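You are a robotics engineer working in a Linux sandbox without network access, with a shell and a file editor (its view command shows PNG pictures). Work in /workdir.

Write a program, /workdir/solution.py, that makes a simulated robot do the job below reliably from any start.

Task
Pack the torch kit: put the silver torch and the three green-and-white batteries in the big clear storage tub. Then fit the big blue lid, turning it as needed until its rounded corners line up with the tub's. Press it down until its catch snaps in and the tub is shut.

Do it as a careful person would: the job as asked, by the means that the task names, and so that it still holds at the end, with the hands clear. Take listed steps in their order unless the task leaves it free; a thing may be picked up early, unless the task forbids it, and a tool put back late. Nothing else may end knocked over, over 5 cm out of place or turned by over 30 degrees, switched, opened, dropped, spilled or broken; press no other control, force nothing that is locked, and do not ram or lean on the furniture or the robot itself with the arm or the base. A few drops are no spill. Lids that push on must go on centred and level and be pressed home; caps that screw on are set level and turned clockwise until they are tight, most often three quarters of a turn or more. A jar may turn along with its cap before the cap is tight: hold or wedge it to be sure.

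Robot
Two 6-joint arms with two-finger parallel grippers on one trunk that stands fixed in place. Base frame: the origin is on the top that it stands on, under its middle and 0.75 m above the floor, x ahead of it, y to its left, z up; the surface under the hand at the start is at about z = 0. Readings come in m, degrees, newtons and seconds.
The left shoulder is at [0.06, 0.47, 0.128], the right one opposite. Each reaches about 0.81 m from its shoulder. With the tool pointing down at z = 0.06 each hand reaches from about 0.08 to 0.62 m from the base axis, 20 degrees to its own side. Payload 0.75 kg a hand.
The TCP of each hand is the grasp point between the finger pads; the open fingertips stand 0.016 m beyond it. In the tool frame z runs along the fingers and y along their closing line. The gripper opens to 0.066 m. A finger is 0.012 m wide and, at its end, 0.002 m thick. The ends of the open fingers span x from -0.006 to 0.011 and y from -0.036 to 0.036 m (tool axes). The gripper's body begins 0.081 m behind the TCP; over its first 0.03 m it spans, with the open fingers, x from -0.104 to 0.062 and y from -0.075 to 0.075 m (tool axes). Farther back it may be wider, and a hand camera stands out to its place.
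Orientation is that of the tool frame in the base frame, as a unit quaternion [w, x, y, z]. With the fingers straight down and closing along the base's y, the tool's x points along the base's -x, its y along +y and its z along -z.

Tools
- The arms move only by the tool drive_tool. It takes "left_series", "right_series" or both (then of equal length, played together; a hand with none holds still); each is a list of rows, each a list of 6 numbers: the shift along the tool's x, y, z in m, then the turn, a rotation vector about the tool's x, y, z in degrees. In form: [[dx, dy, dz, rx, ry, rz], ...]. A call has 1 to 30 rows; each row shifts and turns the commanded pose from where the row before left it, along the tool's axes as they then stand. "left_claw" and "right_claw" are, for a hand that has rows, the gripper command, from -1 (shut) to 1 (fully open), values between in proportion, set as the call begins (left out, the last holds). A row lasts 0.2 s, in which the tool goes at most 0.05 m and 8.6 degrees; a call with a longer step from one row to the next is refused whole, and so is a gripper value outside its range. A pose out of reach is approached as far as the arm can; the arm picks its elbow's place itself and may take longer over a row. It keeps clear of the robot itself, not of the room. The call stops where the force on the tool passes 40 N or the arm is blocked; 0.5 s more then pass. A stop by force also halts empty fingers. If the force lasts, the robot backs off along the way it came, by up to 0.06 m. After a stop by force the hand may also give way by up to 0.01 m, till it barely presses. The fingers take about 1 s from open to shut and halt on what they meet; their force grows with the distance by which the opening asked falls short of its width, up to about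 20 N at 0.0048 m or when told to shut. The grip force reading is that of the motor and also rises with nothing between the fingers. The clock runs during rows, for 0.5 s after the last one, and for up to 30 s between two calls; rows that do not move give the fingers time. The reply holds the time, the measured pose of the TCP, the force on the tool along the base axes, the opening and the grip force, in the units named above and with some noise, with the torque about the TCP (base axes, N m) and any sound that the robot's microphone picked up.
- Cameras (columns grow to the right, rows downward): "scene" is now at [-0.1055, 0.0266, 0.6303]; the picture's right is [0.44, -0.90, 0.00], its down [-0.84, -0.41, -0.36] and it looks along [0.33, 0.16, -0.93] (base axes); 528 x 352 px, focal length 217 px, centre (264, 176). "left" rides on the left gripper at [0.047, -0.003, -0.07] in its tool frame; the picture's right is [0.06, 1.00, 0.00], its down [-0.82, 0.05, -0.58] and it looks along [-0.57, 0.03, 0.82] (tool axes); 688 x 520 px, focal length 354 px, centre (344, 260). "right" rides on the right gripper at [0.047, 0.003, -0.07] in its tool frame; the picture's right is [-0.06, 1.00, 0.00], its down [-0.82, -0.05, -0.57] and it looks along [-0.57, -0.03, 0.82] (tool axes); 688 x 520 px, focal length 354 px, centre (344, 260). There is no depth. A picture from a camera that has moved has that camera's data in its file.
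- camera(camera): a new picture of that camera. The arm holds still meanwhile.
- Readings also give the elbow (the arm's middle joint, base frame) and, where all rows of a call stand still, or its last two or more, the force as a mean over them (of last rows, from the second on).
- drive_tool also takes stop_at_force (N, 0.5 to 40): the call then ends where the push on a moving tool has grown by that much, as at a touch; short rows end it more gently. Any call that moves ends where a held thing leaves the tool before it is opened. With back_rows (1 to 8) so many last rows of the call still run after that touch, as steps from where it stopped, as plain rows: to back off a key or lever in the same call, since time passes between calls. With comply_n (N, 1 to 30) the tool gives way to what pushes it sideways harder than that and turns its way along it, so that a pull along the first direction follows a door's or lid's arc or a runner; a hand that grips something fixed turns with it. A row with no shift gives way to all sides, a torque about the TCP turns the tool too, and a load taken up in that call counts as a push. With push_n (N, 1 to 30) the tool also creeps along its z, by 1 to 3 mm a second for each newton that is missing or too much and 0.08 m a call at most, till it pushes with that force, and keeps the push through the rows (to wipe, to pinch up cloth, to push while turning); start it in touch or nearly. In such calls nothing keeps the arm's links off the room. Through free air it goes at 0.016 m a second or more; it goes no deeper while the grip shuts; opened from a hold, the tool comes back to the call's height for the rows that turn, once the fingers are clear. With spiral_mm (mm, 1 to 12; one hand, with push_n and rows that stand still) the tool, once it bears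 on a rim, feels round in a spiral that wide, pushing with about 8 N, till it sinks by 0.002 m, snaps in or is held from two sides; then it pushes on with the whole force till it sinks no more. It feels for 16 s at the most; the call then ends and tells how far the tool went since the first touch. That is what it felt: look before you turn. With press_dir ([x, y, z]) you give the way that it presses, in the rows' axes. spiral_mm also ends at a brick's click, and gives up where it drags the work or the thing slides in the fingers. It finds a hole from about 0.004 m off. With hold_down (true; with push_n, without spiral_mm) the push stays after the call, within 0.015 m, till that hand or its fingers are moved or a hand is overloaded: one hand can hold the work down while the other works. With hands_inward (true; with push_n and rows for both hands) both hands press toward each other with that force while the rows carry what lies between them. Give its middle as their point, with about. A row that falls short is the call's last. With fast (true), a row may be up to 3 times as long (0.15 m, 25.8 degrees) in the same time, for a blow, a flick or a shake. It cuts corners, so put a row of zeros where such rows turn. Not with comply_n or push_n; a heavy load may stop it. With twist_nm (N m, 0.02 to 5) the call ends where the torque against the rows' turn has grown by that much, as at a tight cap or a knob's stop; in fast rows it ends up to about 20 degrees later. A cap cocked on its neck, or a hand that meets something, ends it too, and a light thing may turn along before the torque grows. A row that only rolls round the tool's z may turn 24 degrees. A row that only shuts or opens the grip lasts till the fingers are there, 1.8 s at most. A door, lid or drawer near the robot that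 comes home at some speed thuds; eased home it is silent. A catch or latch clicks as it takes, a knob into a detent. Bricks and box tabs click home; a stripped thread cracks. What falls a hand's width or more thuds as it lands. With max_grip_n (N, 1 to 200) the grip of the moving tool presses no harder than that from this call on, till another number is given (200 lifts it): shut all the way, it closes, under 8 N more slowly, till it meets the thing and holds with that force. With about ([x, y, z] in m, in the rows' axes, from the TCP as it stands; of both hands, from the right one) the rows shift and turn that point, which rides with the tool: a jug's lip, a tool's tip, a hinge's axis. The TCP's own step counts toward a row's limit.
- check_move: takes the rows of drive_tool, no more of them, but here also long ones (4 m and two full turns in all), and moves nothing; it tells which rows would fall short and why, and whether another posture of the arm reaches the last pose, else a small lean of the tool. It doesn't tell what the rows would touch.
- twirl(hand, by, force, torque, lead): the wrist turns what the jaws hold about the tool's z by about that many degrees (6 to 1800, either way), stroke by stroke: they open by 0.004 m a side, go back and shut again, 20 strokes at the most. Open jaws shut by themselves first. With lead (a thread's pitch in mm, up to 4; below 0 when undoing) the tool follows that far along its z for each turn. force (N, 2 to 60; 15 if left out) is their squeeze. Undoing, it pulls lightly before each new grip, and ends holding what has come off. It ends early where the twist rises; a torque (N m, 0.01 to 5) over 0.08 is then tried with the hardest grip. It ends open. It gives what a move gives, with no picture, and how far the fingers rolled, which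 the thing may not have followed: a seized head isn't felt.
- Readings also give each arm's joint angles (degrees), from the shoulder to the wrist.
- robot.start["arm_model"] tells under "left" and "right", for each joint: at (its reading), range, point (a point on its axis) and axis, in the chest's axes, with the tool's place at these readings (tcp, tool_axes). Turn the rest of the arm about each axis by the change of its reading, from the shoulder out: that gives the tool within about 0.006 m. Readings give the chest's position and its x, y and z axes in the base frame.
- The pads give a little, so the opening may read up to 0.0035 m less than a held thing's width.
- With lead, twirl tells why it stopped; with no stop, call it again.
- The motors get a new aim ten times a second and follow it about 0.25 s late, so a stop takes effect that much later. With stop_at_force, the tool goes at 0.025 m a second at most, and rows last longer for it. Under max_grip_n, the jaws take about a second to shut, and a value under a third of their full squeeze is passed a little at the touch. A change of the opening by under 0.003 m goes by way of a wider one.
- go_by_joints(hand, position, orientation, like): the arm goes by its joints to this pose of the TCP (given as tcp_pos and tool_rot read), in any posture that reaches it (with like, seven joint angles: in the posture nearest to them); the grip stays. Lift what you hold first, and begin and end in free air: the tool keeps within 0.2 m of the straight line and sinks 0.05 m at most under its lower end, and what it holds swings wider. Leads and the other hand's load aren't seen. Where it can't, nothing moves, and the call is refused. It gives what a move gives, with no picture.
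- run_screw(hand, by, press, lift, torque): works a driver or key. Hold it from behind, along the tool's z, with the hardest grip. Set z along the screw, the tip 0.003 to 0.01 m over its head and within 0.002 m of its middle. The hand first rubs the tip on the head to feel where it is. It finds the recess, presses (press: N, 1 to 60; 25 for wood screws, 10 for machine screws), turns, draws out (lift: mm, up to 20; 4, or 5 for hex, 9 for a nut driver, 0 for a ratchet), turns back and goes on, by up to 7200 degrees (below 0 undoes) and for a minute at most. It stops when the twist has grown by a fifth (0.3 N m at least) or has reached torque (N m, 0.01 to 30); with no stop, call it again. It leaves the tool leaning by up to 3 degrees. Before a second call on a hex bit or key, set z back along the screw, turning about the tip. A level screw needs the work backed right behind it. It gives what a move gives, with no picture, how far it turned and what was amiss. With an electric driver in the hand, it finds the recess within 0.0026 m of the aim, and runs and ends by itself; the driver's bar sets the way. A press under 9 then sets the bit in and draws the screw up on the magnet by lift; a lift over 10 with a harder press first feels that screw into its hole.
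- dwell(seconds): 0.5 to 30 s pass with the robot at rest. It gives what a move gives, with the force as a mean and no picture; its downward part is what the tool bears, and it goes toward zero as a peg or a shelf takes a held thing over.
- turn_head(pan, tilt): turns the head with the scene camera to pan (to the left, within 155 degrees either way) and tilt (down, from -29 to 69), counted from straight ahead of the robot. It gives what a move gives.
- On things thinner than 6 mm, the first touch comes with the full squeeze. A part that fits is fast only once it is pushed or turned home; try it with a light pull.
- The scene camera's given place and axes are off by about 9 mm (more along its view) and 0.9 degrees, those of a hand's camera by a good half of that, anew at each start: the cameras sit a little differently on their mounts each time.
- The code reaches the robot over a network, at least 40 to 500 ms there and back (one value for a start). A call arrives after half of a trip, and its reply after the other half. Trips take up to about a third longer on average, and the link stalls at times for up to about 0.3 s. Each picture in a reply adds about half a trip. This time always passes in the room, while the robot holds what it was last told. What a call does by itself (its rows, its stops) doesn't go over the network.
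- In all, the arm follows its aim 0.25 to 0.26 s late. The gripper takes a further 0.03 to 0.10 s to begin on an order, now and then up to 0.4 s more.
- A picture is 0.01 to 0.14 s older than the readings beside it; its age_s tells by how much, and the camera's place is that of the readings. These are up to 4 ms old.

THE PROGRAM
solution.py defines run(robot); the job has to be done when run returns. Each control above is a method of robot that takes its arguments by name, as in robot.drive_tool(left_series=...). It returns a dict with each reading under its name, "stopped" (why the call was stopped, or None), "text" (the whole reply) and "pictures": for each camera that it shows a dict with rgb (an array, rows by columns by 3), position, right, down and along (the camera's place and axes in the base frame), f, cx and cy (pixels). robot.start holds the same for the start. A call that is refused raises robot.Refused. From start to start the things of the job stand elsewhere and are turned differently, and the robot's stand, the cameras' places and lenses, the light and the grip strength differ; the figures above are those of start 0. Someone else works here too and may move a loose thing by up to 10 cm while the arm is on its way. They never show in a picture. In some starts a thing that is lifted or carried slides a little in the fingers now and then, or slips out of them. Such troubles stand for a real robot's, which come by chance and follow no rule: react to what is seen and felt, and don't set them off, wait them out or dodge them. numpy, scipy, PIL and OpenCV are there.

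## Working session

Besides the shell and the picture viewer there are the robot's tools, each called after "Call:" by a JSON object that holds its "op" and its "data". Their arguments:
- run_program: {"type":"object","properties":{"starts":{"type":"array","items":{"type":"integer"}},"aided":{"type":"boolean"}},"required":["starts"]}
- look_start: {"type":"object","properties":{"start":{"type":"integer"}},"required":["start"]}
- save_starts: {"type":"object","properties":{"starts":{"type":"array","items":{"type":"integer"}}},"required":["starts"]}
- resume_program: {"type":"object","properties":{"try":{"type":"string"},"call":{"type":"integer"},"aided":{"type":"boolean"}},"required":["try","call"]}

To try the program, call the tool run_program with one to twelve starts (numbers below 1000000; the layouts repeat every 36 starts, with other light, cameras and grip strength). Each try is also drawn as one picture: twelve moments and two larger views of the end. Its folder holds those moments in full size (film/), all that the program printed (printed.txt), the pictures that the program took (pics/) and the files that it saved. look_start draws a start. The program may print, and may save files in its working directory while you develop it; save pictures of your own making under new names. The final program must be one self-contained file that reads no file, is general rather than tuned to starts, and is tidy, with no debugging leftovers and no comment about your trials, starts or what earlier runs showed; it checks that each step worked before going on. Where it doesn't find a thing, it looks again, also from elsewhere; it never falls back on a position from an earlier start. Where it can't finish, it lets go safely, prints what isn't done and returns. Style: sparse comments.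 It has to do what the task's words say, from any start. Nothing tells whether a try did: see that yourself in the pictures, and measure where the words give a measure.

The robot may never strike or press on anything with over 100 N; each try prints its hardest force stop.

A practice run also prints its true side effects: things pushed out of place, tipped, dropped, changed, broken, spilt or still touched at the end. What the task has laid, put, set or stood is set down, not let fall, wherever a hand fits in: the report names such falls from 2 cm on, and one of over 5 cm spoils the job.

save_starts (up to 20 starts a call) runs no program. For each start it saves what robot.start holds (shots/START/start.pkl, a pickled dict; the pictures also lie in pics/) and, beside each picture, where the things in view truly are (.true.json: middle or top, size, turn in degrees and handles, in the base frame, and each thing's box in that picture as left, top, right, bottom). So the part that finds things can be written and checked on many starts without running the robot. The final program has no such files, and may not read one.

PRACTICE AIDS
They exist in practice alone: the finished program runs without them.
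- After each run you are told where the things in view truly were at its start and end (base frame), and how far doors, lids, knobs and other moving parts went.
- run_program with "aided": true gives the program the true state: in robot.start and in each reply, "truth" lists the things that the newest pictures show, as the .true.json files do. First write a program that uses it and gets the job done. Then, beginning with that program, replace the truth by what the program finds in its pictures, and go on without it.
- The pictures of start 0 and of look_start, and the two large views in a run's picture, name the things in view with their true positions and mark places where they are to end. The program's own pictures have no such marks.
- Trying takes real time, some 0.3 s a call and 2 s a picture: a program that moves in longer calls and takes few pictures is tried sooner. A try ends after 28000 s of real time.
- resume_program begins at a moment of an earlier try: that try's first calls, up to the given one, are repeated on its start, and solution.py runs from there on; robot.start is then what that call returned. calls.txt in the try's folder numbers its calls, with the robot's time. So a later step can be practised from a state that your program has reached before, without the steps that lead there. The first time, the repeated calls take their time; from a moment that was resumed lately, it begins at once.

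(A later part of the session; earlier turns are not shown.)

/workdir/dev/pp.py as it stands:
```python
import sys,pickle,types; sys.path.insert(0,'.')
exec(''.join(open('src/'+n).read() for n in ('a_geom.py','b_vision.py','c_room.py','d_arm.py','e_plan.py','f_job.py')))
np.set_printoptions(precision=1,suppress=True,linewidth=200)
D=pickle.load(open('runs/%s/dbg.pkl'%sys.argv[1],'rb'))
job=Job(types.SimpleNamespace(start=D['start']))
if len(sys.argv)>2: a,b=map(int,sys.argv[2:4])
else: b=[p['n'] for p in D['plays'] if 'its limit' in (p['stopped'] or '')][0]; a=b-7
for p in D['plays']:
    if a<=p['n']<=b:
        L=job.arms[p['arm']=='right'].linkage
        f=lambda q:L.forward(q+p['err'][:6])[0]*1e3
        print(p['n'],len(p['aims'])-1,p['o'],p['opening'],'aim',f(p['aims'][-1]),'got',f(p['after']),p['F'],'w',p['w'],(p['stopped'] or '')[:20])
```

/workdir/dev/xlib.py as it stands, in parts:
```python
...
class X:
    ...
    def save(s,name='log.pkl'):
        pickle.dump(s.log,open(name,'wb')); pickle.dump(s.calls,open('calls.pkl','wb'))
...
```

View /tmp/sheet.png

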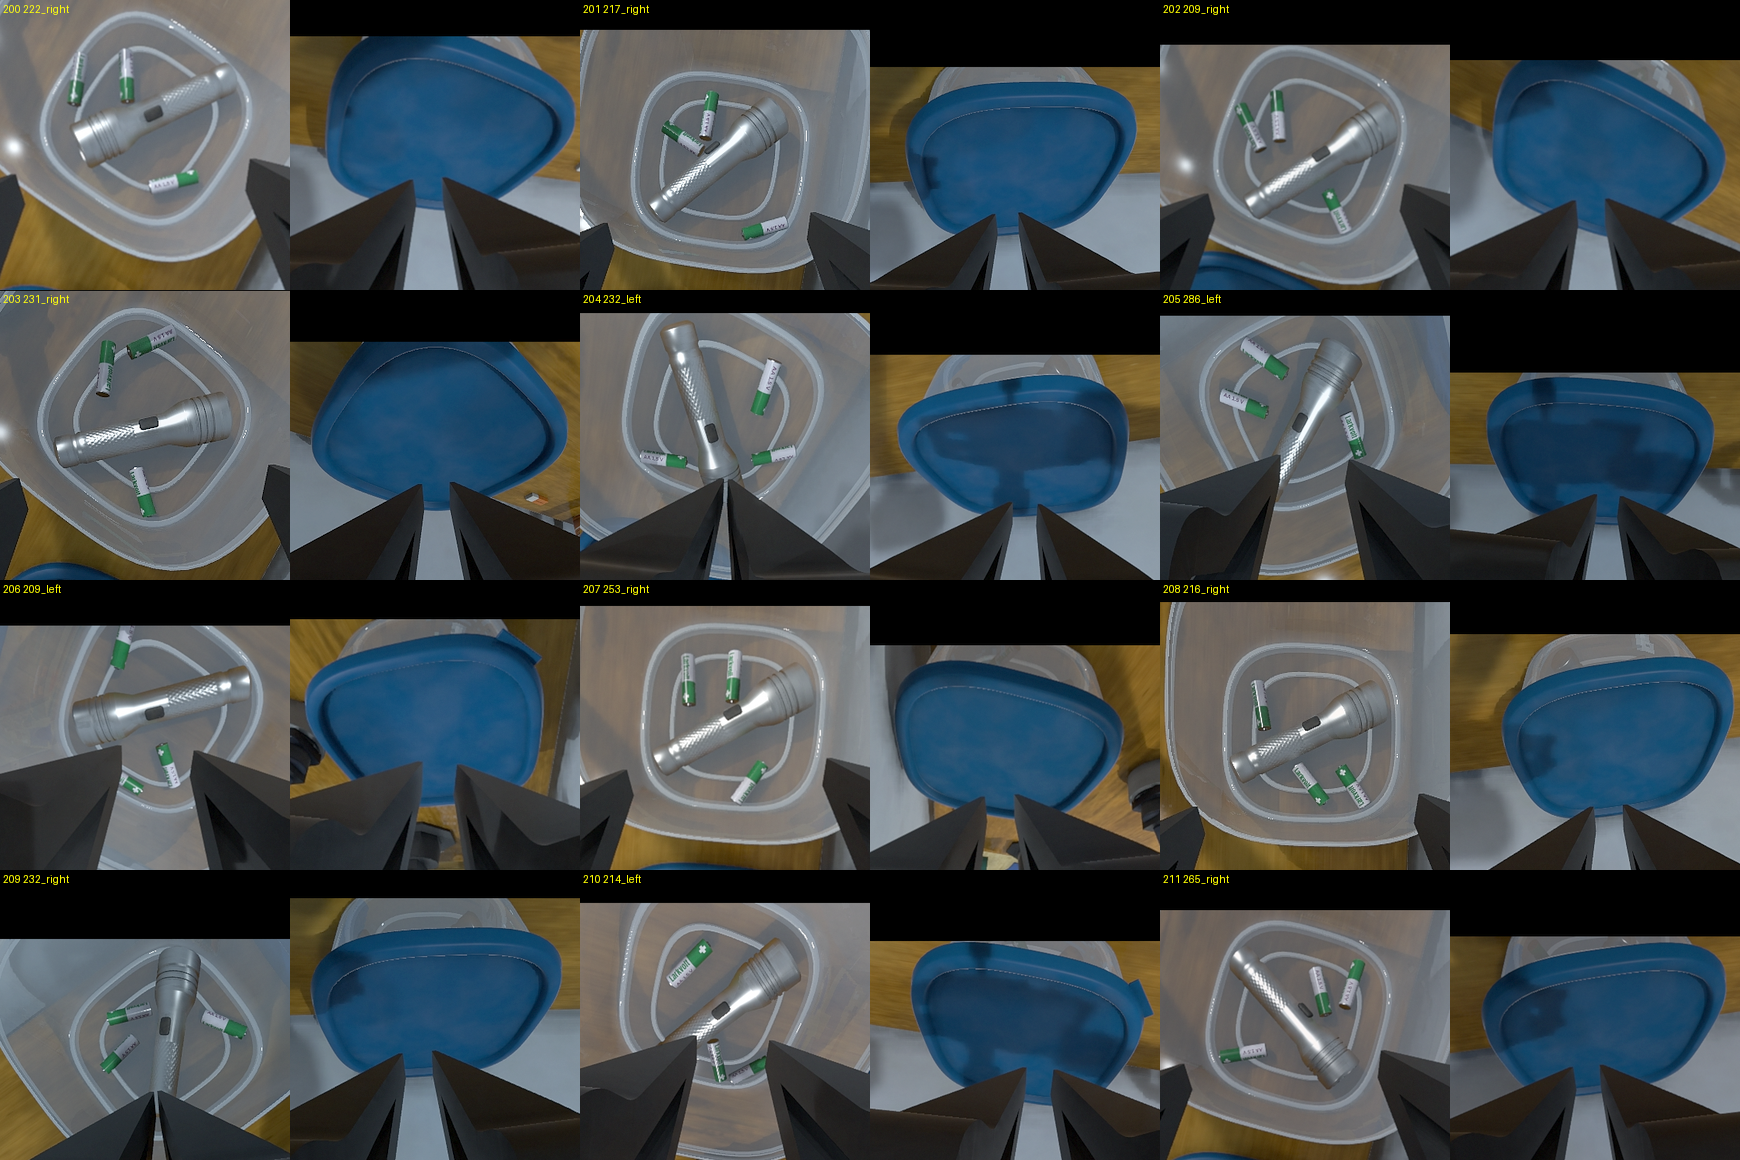

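View /workdir/runs/054_start207/film.png

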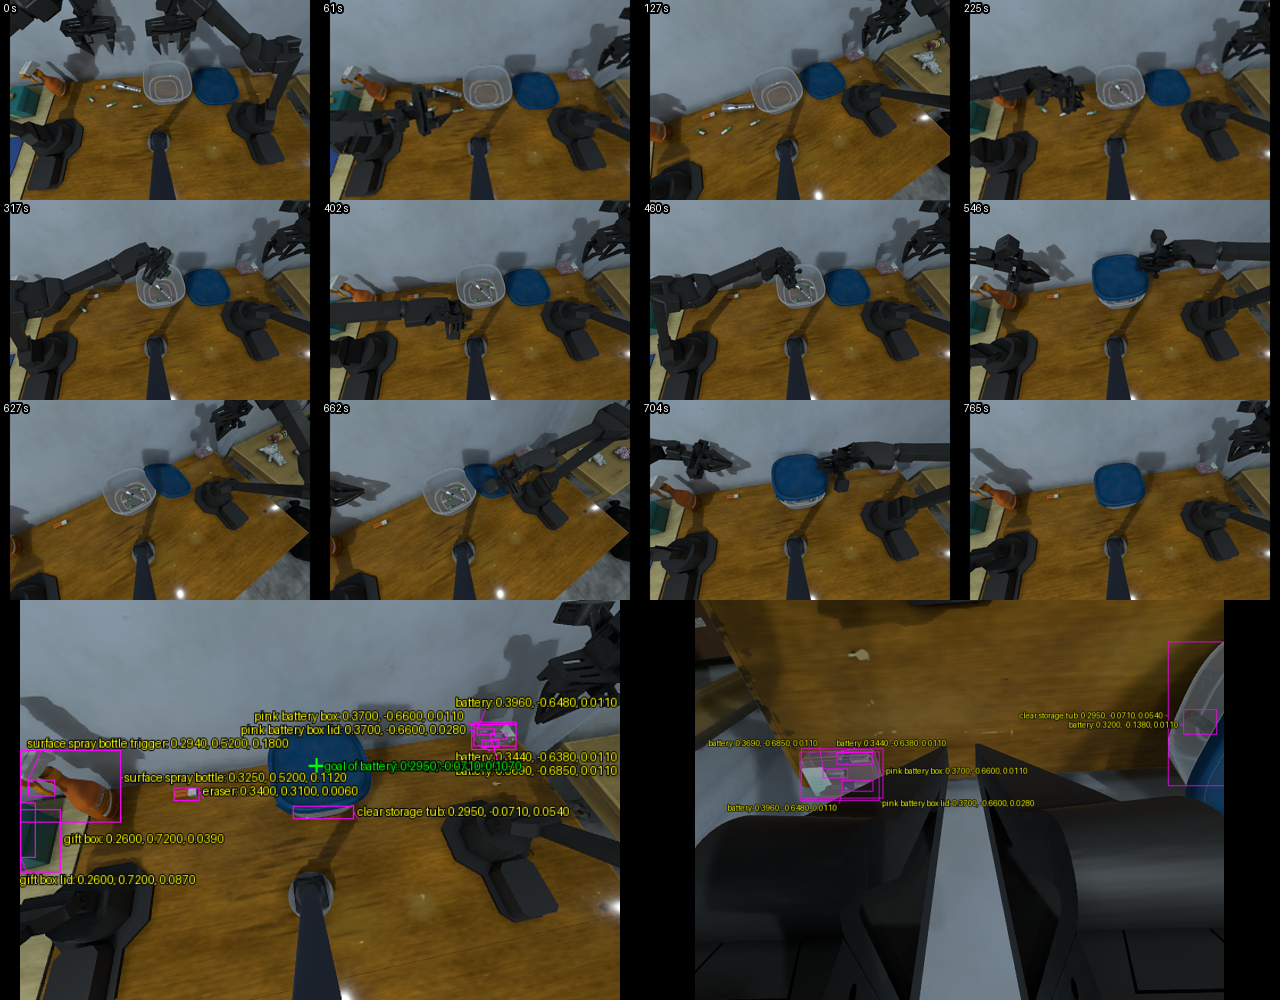

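```bash
cd /workdir && python - <<'E'
from PIL import Image, ImageDraw
names="275_right 280_left 289_left 295_left 300_left 308_left 313_left 322_left 327_left 332_left 337_left 351_right".split()
W,H=459,347
im=Image.new('RGB',(4*W,3*H))
for i,n in enumerate(names):
    p=Image.open(f'runs/054_start207/pics/{n}.png').convert('RGB').resize((W,H))
    ImageDraw.Draw(p).text((4,4),n,fill='yellow')
    im.paste(p,(i%4*W,i//4*H))
im.save('/tmp/m207.png')
E
python dev/pp.py 054_start207 255 312 | cut -c1-190; sed -n '/^class Arm/,$p' src/d_arm.py
```

```text
class Arm:
    """Works in true angles, which differ from the readings by the offsets that its camera has revealed."""

    def __init__(self, name, link, room, rng):
        start = link.readings
        self.name, self.link, self.room, self.rng = name, link, room, rng
        self.linkage = Linkage(start["arm_model"][name], np.array(start["chest position"]))
        self.eye = Eye(name, start, self.linkage)
        self.base = BASE + [*self.linkage.shoulder[:2], 0, 0]
        self.aim = self.read
        self.load = None
        self.margin = 0.035

    @property
    def read(self):
        return self.linkage.inverse(*tool_pose(self.link.readings, self.name))

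    @property
    def q(self):
        return self.read + self.eye.error[:6]

    @property
    def pose(self):
        return self.linkage.forward(self.q)

    @property
    def held(self):
        return absolute(self.load, *self.pose)

    @property
    def width(self):
        return self.link.readings[self.name + "_width"]

    def radius(self, points):
        return norm((points - self.linkage.shoulder)[..., :2])

    def spheres(self, q=None):
        """The arm as an obstacle for the other one."""
        q = (self.q if q is None else q)[None]
        hand = np.vstack([finger_spheres(self.width)[::3], PALM, WRIST] + [thing_spheres(t) for t in [self.load] if t])
        links = self.linkage.links(q)[0]
        return np.vstack([np.column_stack([carried(hand, *self.linkage.forward(q))[0], hand[:, 3] + 0.015]),
                          np.column_stack([links, np.full(len(links), LINK + 0.015)])])

    def gaps(self, q, droop=0.0):
        return self.room.gaps(self, q, self.width, self.load, droop=droop)

    def look(self):
        return self.link.picture(self.eye)

    def rows(self, aims):
        p, r = self.linkage.forward(np.asarray(aims))
        back = np.swapaxes(r[:-1], 1, 2)
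        return np.hstack([(back @ np.diff(p, axis=0)[..., None])[..., 0], np.degrees(rotvec(back @ r[1:]))])

    def send(self, control, rows, **options):
        return self.link.call(control, **{self.name + "_series": rows.tolist()}, **options)

    def play(self, aims, opening=None, **options):
        if opening is not None:
            options[self.name + "_claw"] = float(2 * opening / OPEN - 1)
        rows, stopped = np.vstack([shortened(row) for row in self.rows(aims)]), None
        for first in range(0, len(rows), 30):
            stopped = stopped or self.send("drive_tool", rows[first:first + 30], **options)["stopped"]
        self.aim = self.read if stopped else aims[-1]
        if stopped and "as much as was asked" not in stopped:
            raise Trouble(stopped)
        return bool(stopped)

    def drive(self, path, **options):
        """Follows postures, leading each joint by its play. Tells whether a touch ended the move."""
        for first in range(0, len(path), 30):
            part = np.vstack([self.read, path[first:first + 30] - self.eye.error[:6]])
            stretch = self.linkage.stretch(part)[:, None] * UPPER_ARM
            sag, plays = STRETCH_SAG * stretch, PLAY + STRETCH_PLAY * stretch
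            slack = [np.clip(self.aim - self.read - sag[0], -plays[0], plays[0])]
            for step, play in zip(np.diff(part, axis=0), plays[1:]):
                slack.append(np.clip(slack[-1] + 8 * step, -play, play))
            if self.play(part + sag + slack, **options):
                return True
            if self.miss(*self.linkage.forward(part[-1] + self.eye.error[:6])) > 0.04:
                raise Trouble(f"the {self.name} arm fell short")
        return False

    def miss(self, p, r):
        here, axes = self.pose
        return norm(p - here) + 0.1 * norm(rotvec(r @ axes.T))

    def grip(self, opening, rows=5):
        self.play([self.aim] * (rows + 1), opening)

    def settle(self, p, r, within=0.001):
        """Makes small corrections until the tool is at a pose."""
        for _ in range(4):
            miss = self.miss(p, r)
            if miss < within:
                break
            if miss > 0.07:
                raise Trouble(f"the {self.name} hand is far from where it should be")
            self.drive(np.linspace(self.q, self.linkage.inverse(p, r), 3 + int(miss / 0.02))[1:])

    def slide(self, p, r, step=0.005, **options):
        """Moves the tool along a straight line."""
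        here, axes = self.pose
        count = int(max(norm(p - here), 0.25 * norm(rotvec(r @ axes.T))) / step) + 1
        return self.drive(self.linkage.inverse(*line(here, axes, p, r, np.arange(1, count + 1) / count)), **options)

    def lower(self, p, r, step=0.005, force=20):
        """Slides down until something resists, the slower the stiffer the arm. Tells how far it has stayed short.

        At a long reach friction also trips the force stop, so a firmer step tests each stop there."""
        def stopped(goal, step, force):
            return self.slide(goal, r, step, **{"stop_at_force": force} if self.q[2] > STRETCHED else {})

        radius = self.radius(p)
        while stopped(p, step * np.interp(radius, [0.22, 0.33], [0.6, 1]), force):
            here, least = self.pose[0], np.interp(radius, [0.25, 0.5], [0.005, 0.009])
            probe = (p - here) * min(1, np.clip(0.4, least / norm(p - here), 2 * least / norm(p - here)))
            if radius > 0.33:
                stopped(here + probe, 0.002, 26)
            if probe[2] > -0.003 or self.pose[0][2] - here[2] > 0.4 * probe[2]:
                self.relax()
                break
        return self.pose[0][2] - p[2]

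    def relax(self):
        if self.miss(*self.linkage.forward(self.aim + self.eye.error[:6])) > 0.001:
            self.play(np.linspace(self.aim, self.read, 3))

    def touch(self, p, r):
        """Comes to rest on a surface that is expected at a pose. Tells how much higher it lies."""
        short = self.lower(p - 0.003 * UP, r, 0.002, 13) - 0.003
        self.relax()
        return short

    def centre(self, p, r):
        """Makes good what the fingertips have skidded on the table. Tells how far they still are from a pose."""
        if norm((self.pose[0] - p)[:2]) > 0.0035:
            self.settle(np.array([*p[:2], self.pose[0][2] + 0.001]), r, 0.003)
        return norm((self.pose[0] - p)[:2])

    def press(self, force):
        """Leans straight down until the force has grown by so much, then eases off."""
        start, (p, r) = self.aim, self.linkage.forward(self.aim)
        if not self.play(self.linkage.inverse(p - np.arange(0, 0.04, 0.002)[:, None] * UP, r), stop_at_force=force):
            self.play(np.linspace(self.aim, start, 6))

    def sweep(self, states, to_angles, step):
        """Goes through waypoints, easing into and out of each."""
        path = []
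        for a, b in zip(states, states[1:]):
            p, r = self.linkage.forward(to_angles(np.linspace(a, b, 20)))
            turns = norm(rotvec(np.swapaxes(r[:-1], 1, 2) @ r[1:]))
            count = int(1.5 * 19 * np.maximum(norm(np.diff(p, axis=0)), 0.28 * turns).max() / step) + 2
            shares = np.arange(1, count + 1)[:, None] / count
            if norm(b - a) > 1e-9:
                path.append(to_angles(a + (b - a) * shares ** 2 * (3 - 2 * shares)))
        if path:
            self.drive(np.vstack(path))

    def go(self, goal):
        for droop in (1.0, 0.6, 0.3, 0.0) if self.load else (0.0,):
            way = route(self.q, goal, partial(self.gaps, droop=droop), JOINT_SCALE, self.margin, self.rng)
            if way:
                return self.sweep([self.q, *way], lambda q: q, 0.025 if self.load else 0.036)
        raise Trouble(f"no free way for the {self.name} arm")

    def level_angles(self, load, states):
        """Postures that hold a load level at states of x, y, z and yaw."""
        r = turn("z", states[..., 3]) @ load.r.T
        return self.linkage.inverse(states[..., :3] - r @ load.p, r)

    def level_route(self, load, start, goal, ignore=()):
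        """Waypoints on which a load stays level between two of its poses."""
        def gaps(states):
            return self.room.gaps(self, self.level_angles(load, states), 0.02, load, ignore)

        yaw = yaw_of(start.r)
        ends = np.array([[*start.p, yaw], [*goal.p, yaw + wrap(yaw_of(goal.r) - yaw)]])
        able = np.delete(gaps(ends), TO_WALL, 1).min() > -0.004
        way = able and route(*ends, gaps, LEVEL_SCALE, self.margin, self.rng)
        return way and [ends[0], *way]

    def carry(self, goal):
        way = self.level_route(self.load, self.held, goal)
        if not way:
            raise Trouble(f"no free way for the {self.load.kind.name}")
        self.slide(*self.linkage.forward(self.level_angles(self.load, way[0])))
        self.sweep(way, lambda states: self.level_angles(self.load, states), 0.015)

    def holding(self, goal):
        """The tool pose that puts the load at a pose."""
        r = goal.r @ self.load.r.T
        return goal.p - r @ self.load.p, r

    def rise(self, least=0.0):
        """Goes up, straight or along the fingers, until whatever may hang from them would clear the tub."""
        p, r = self.pose
        height = max(TUB_TOP + 0.03 + (self.load.kind.hang + self.load.kind.half_width if self.load else 0.03), least)
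        lifts, ways = np.arange(0, max(height - p[2], 0.001), 0.012)[:, None], []
        for direction in [UP] + [UP - r[:, 2] * [1, 1, 0]] * (not self.load):
            path = self.linkage.inverse(p + lifts * direction, r)
            gaps = self.gaps(path)
            ways.append(path[np.cumprod((gaps > np.minimum(gaps[0] - 0.003, self.margin)).all(1)).astype(bool)])
        self.drive(max(ways, key=lambda way: min(len(way), 6))[1:])

    def rest(self):
        if norm((self.q - REST) * JOINT_SCALE) > 0.02:
            self.go(REST)

    def reaches(self, station, opening):
        """Asks the robot whether its own body leaves room for a station near its base."""
        if self.radius(station.p) > 0.19:
            return True
        if abs(self.width - opening) > 0.004:
            self.grip(opening)
        work = self.linkage.inverse(station.p - 0.003 * UP + np.linspace(0, station.stroke, 6), station.r)
        rows = self.rows(np.vstack([np.linspace(self.q, station.entry, 6), work]) - self.eye.error[:6])
        last_short = re.search(r"(\d+) \(row", self.send("check_move", rows)["text"])
        return not last_short or int(last_short[1]) < 6

    def stations(self, p, r, lead, cost, opening, load=None, ignore=(), keep=120, stroke=0.0):
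        """Those of many poses that are free along their leads and a stroke, the cheapest and roomiest first."""
        def crowding(gaps):
            return np.where(gaps.min(-1) > 0.002, (3 * ramp(gaps, COMFORT, 0.002) ** 2).sum(-1), np.inf)

        def gaps(q):
            return self.room.gaps(self, q, opening, load, ignore, on_table=True)

        lead, stroke = np.broadcast_to(lead, p.shape), np.broadcast_to(stroke, p.shape)
        q, entry = self.linkage.inverse(p, r), self.linkage.inverse(p + lead, r)
        cost = cost + 2 * ramp(entry[:, 2], rad(60), rad(30))
        able = np.flatnonzero(np.minimum(self.linkage.spare(q), self.linkage.spare(entry)) > -0.04)
        able = able[np.argsort(cost[able])[:25 * keep]]
        if not len(able):
            return []
        rough = cost[able] + crowding(gaps(q[able]))
        found = []
        for i in able[np.argsort(rough)[:min(keep, np.isfinite(rough).sum())]]:
            shifts = np.vstack([np.linspace(0, way, 9) for way in (lead[i], stroke[i]) if way.any()])
            tight = crowding(gaps(self.linkage.inverse(p[i] + shifts, r[i])).min(0))
            travel = 0.5 * norm((entry[i] - self.q) * JOINT_SCALE)
            found.append(Station(self, p[i], r[i], lead[i], stroke[i], cost[i] + tight + travel))
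        return sorted((station for station in found if np.isfinite(station.cost)), key=lambda s: s.cost)

    def viewpoints(self, target, distances, slants, ignore=()):
        """Free postures from which the camera sees a point above the fingertips, and how clear each view is."""
        azimuth, spin, slant, distance = self.rng.uniform(
            [-np.pi, -np.pi, rad(slants[0]), distances[0]], [np.pi, np.pi, rad(slants[1]), distances[1]], (2500, 4)).T
        frame = turn("z", azimuth) @ turn("y", slant)
        r = frame @ turn("z", spin) @ DOWN @ turn("y", rad(16))
        away = distance[:, None] * frame[..., 2]
        q = self.linkage.inverse(target + away - r @ self.eye.mount[0], r)
        keep = np.flatnonzero(self.linkage.spare(q) > 0.03)
        if len(keep):
            keep = keep[self.gaps(q[keep]).min(1) > self.margin]
        sight = target + np.linspace(0.15, 0.9, 8)[:, None] * away[keep, None]
        return q[keep], self.room.distances(sight, self, ignore)[..., 1:].min((1, 2), initial=1)

    def view(self, target, distances, slants, ignore=(), near=None):
        """Takes a picture of a point from a posture near the present or the given one."""
        q, clear = self.viewpoints(target, distances, slants, ignore)
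        if not len(q):
            raise Trouble(f"no viewpoint for the {self.name} camera")
        travel = norm((q - (self.q if near is None else near)) * JOINT_SCALE)
        askew = self.linkage.forward(q)[1][:, 2, 1] ** 2
        self.go(q[np.argmin(travel + askew + 0.3 * ramp(clear, 0.04, 0))])
        return self.look()Traceback (most recent call last):
  File "/workdir/dev/pp.py", line 4, in <module>
    D=pickle.load(open('runs/%s/dbg.pkl'%sys.argv[1],'rb'))
                  ~~~~^^^^^^^^^^^^^^^^^^^^^^^^^^^^^^^^^^^^
FileNotFoundError: [Errno 2] No such file or directory: 'runs/054_start207/dbg.pkl'
```

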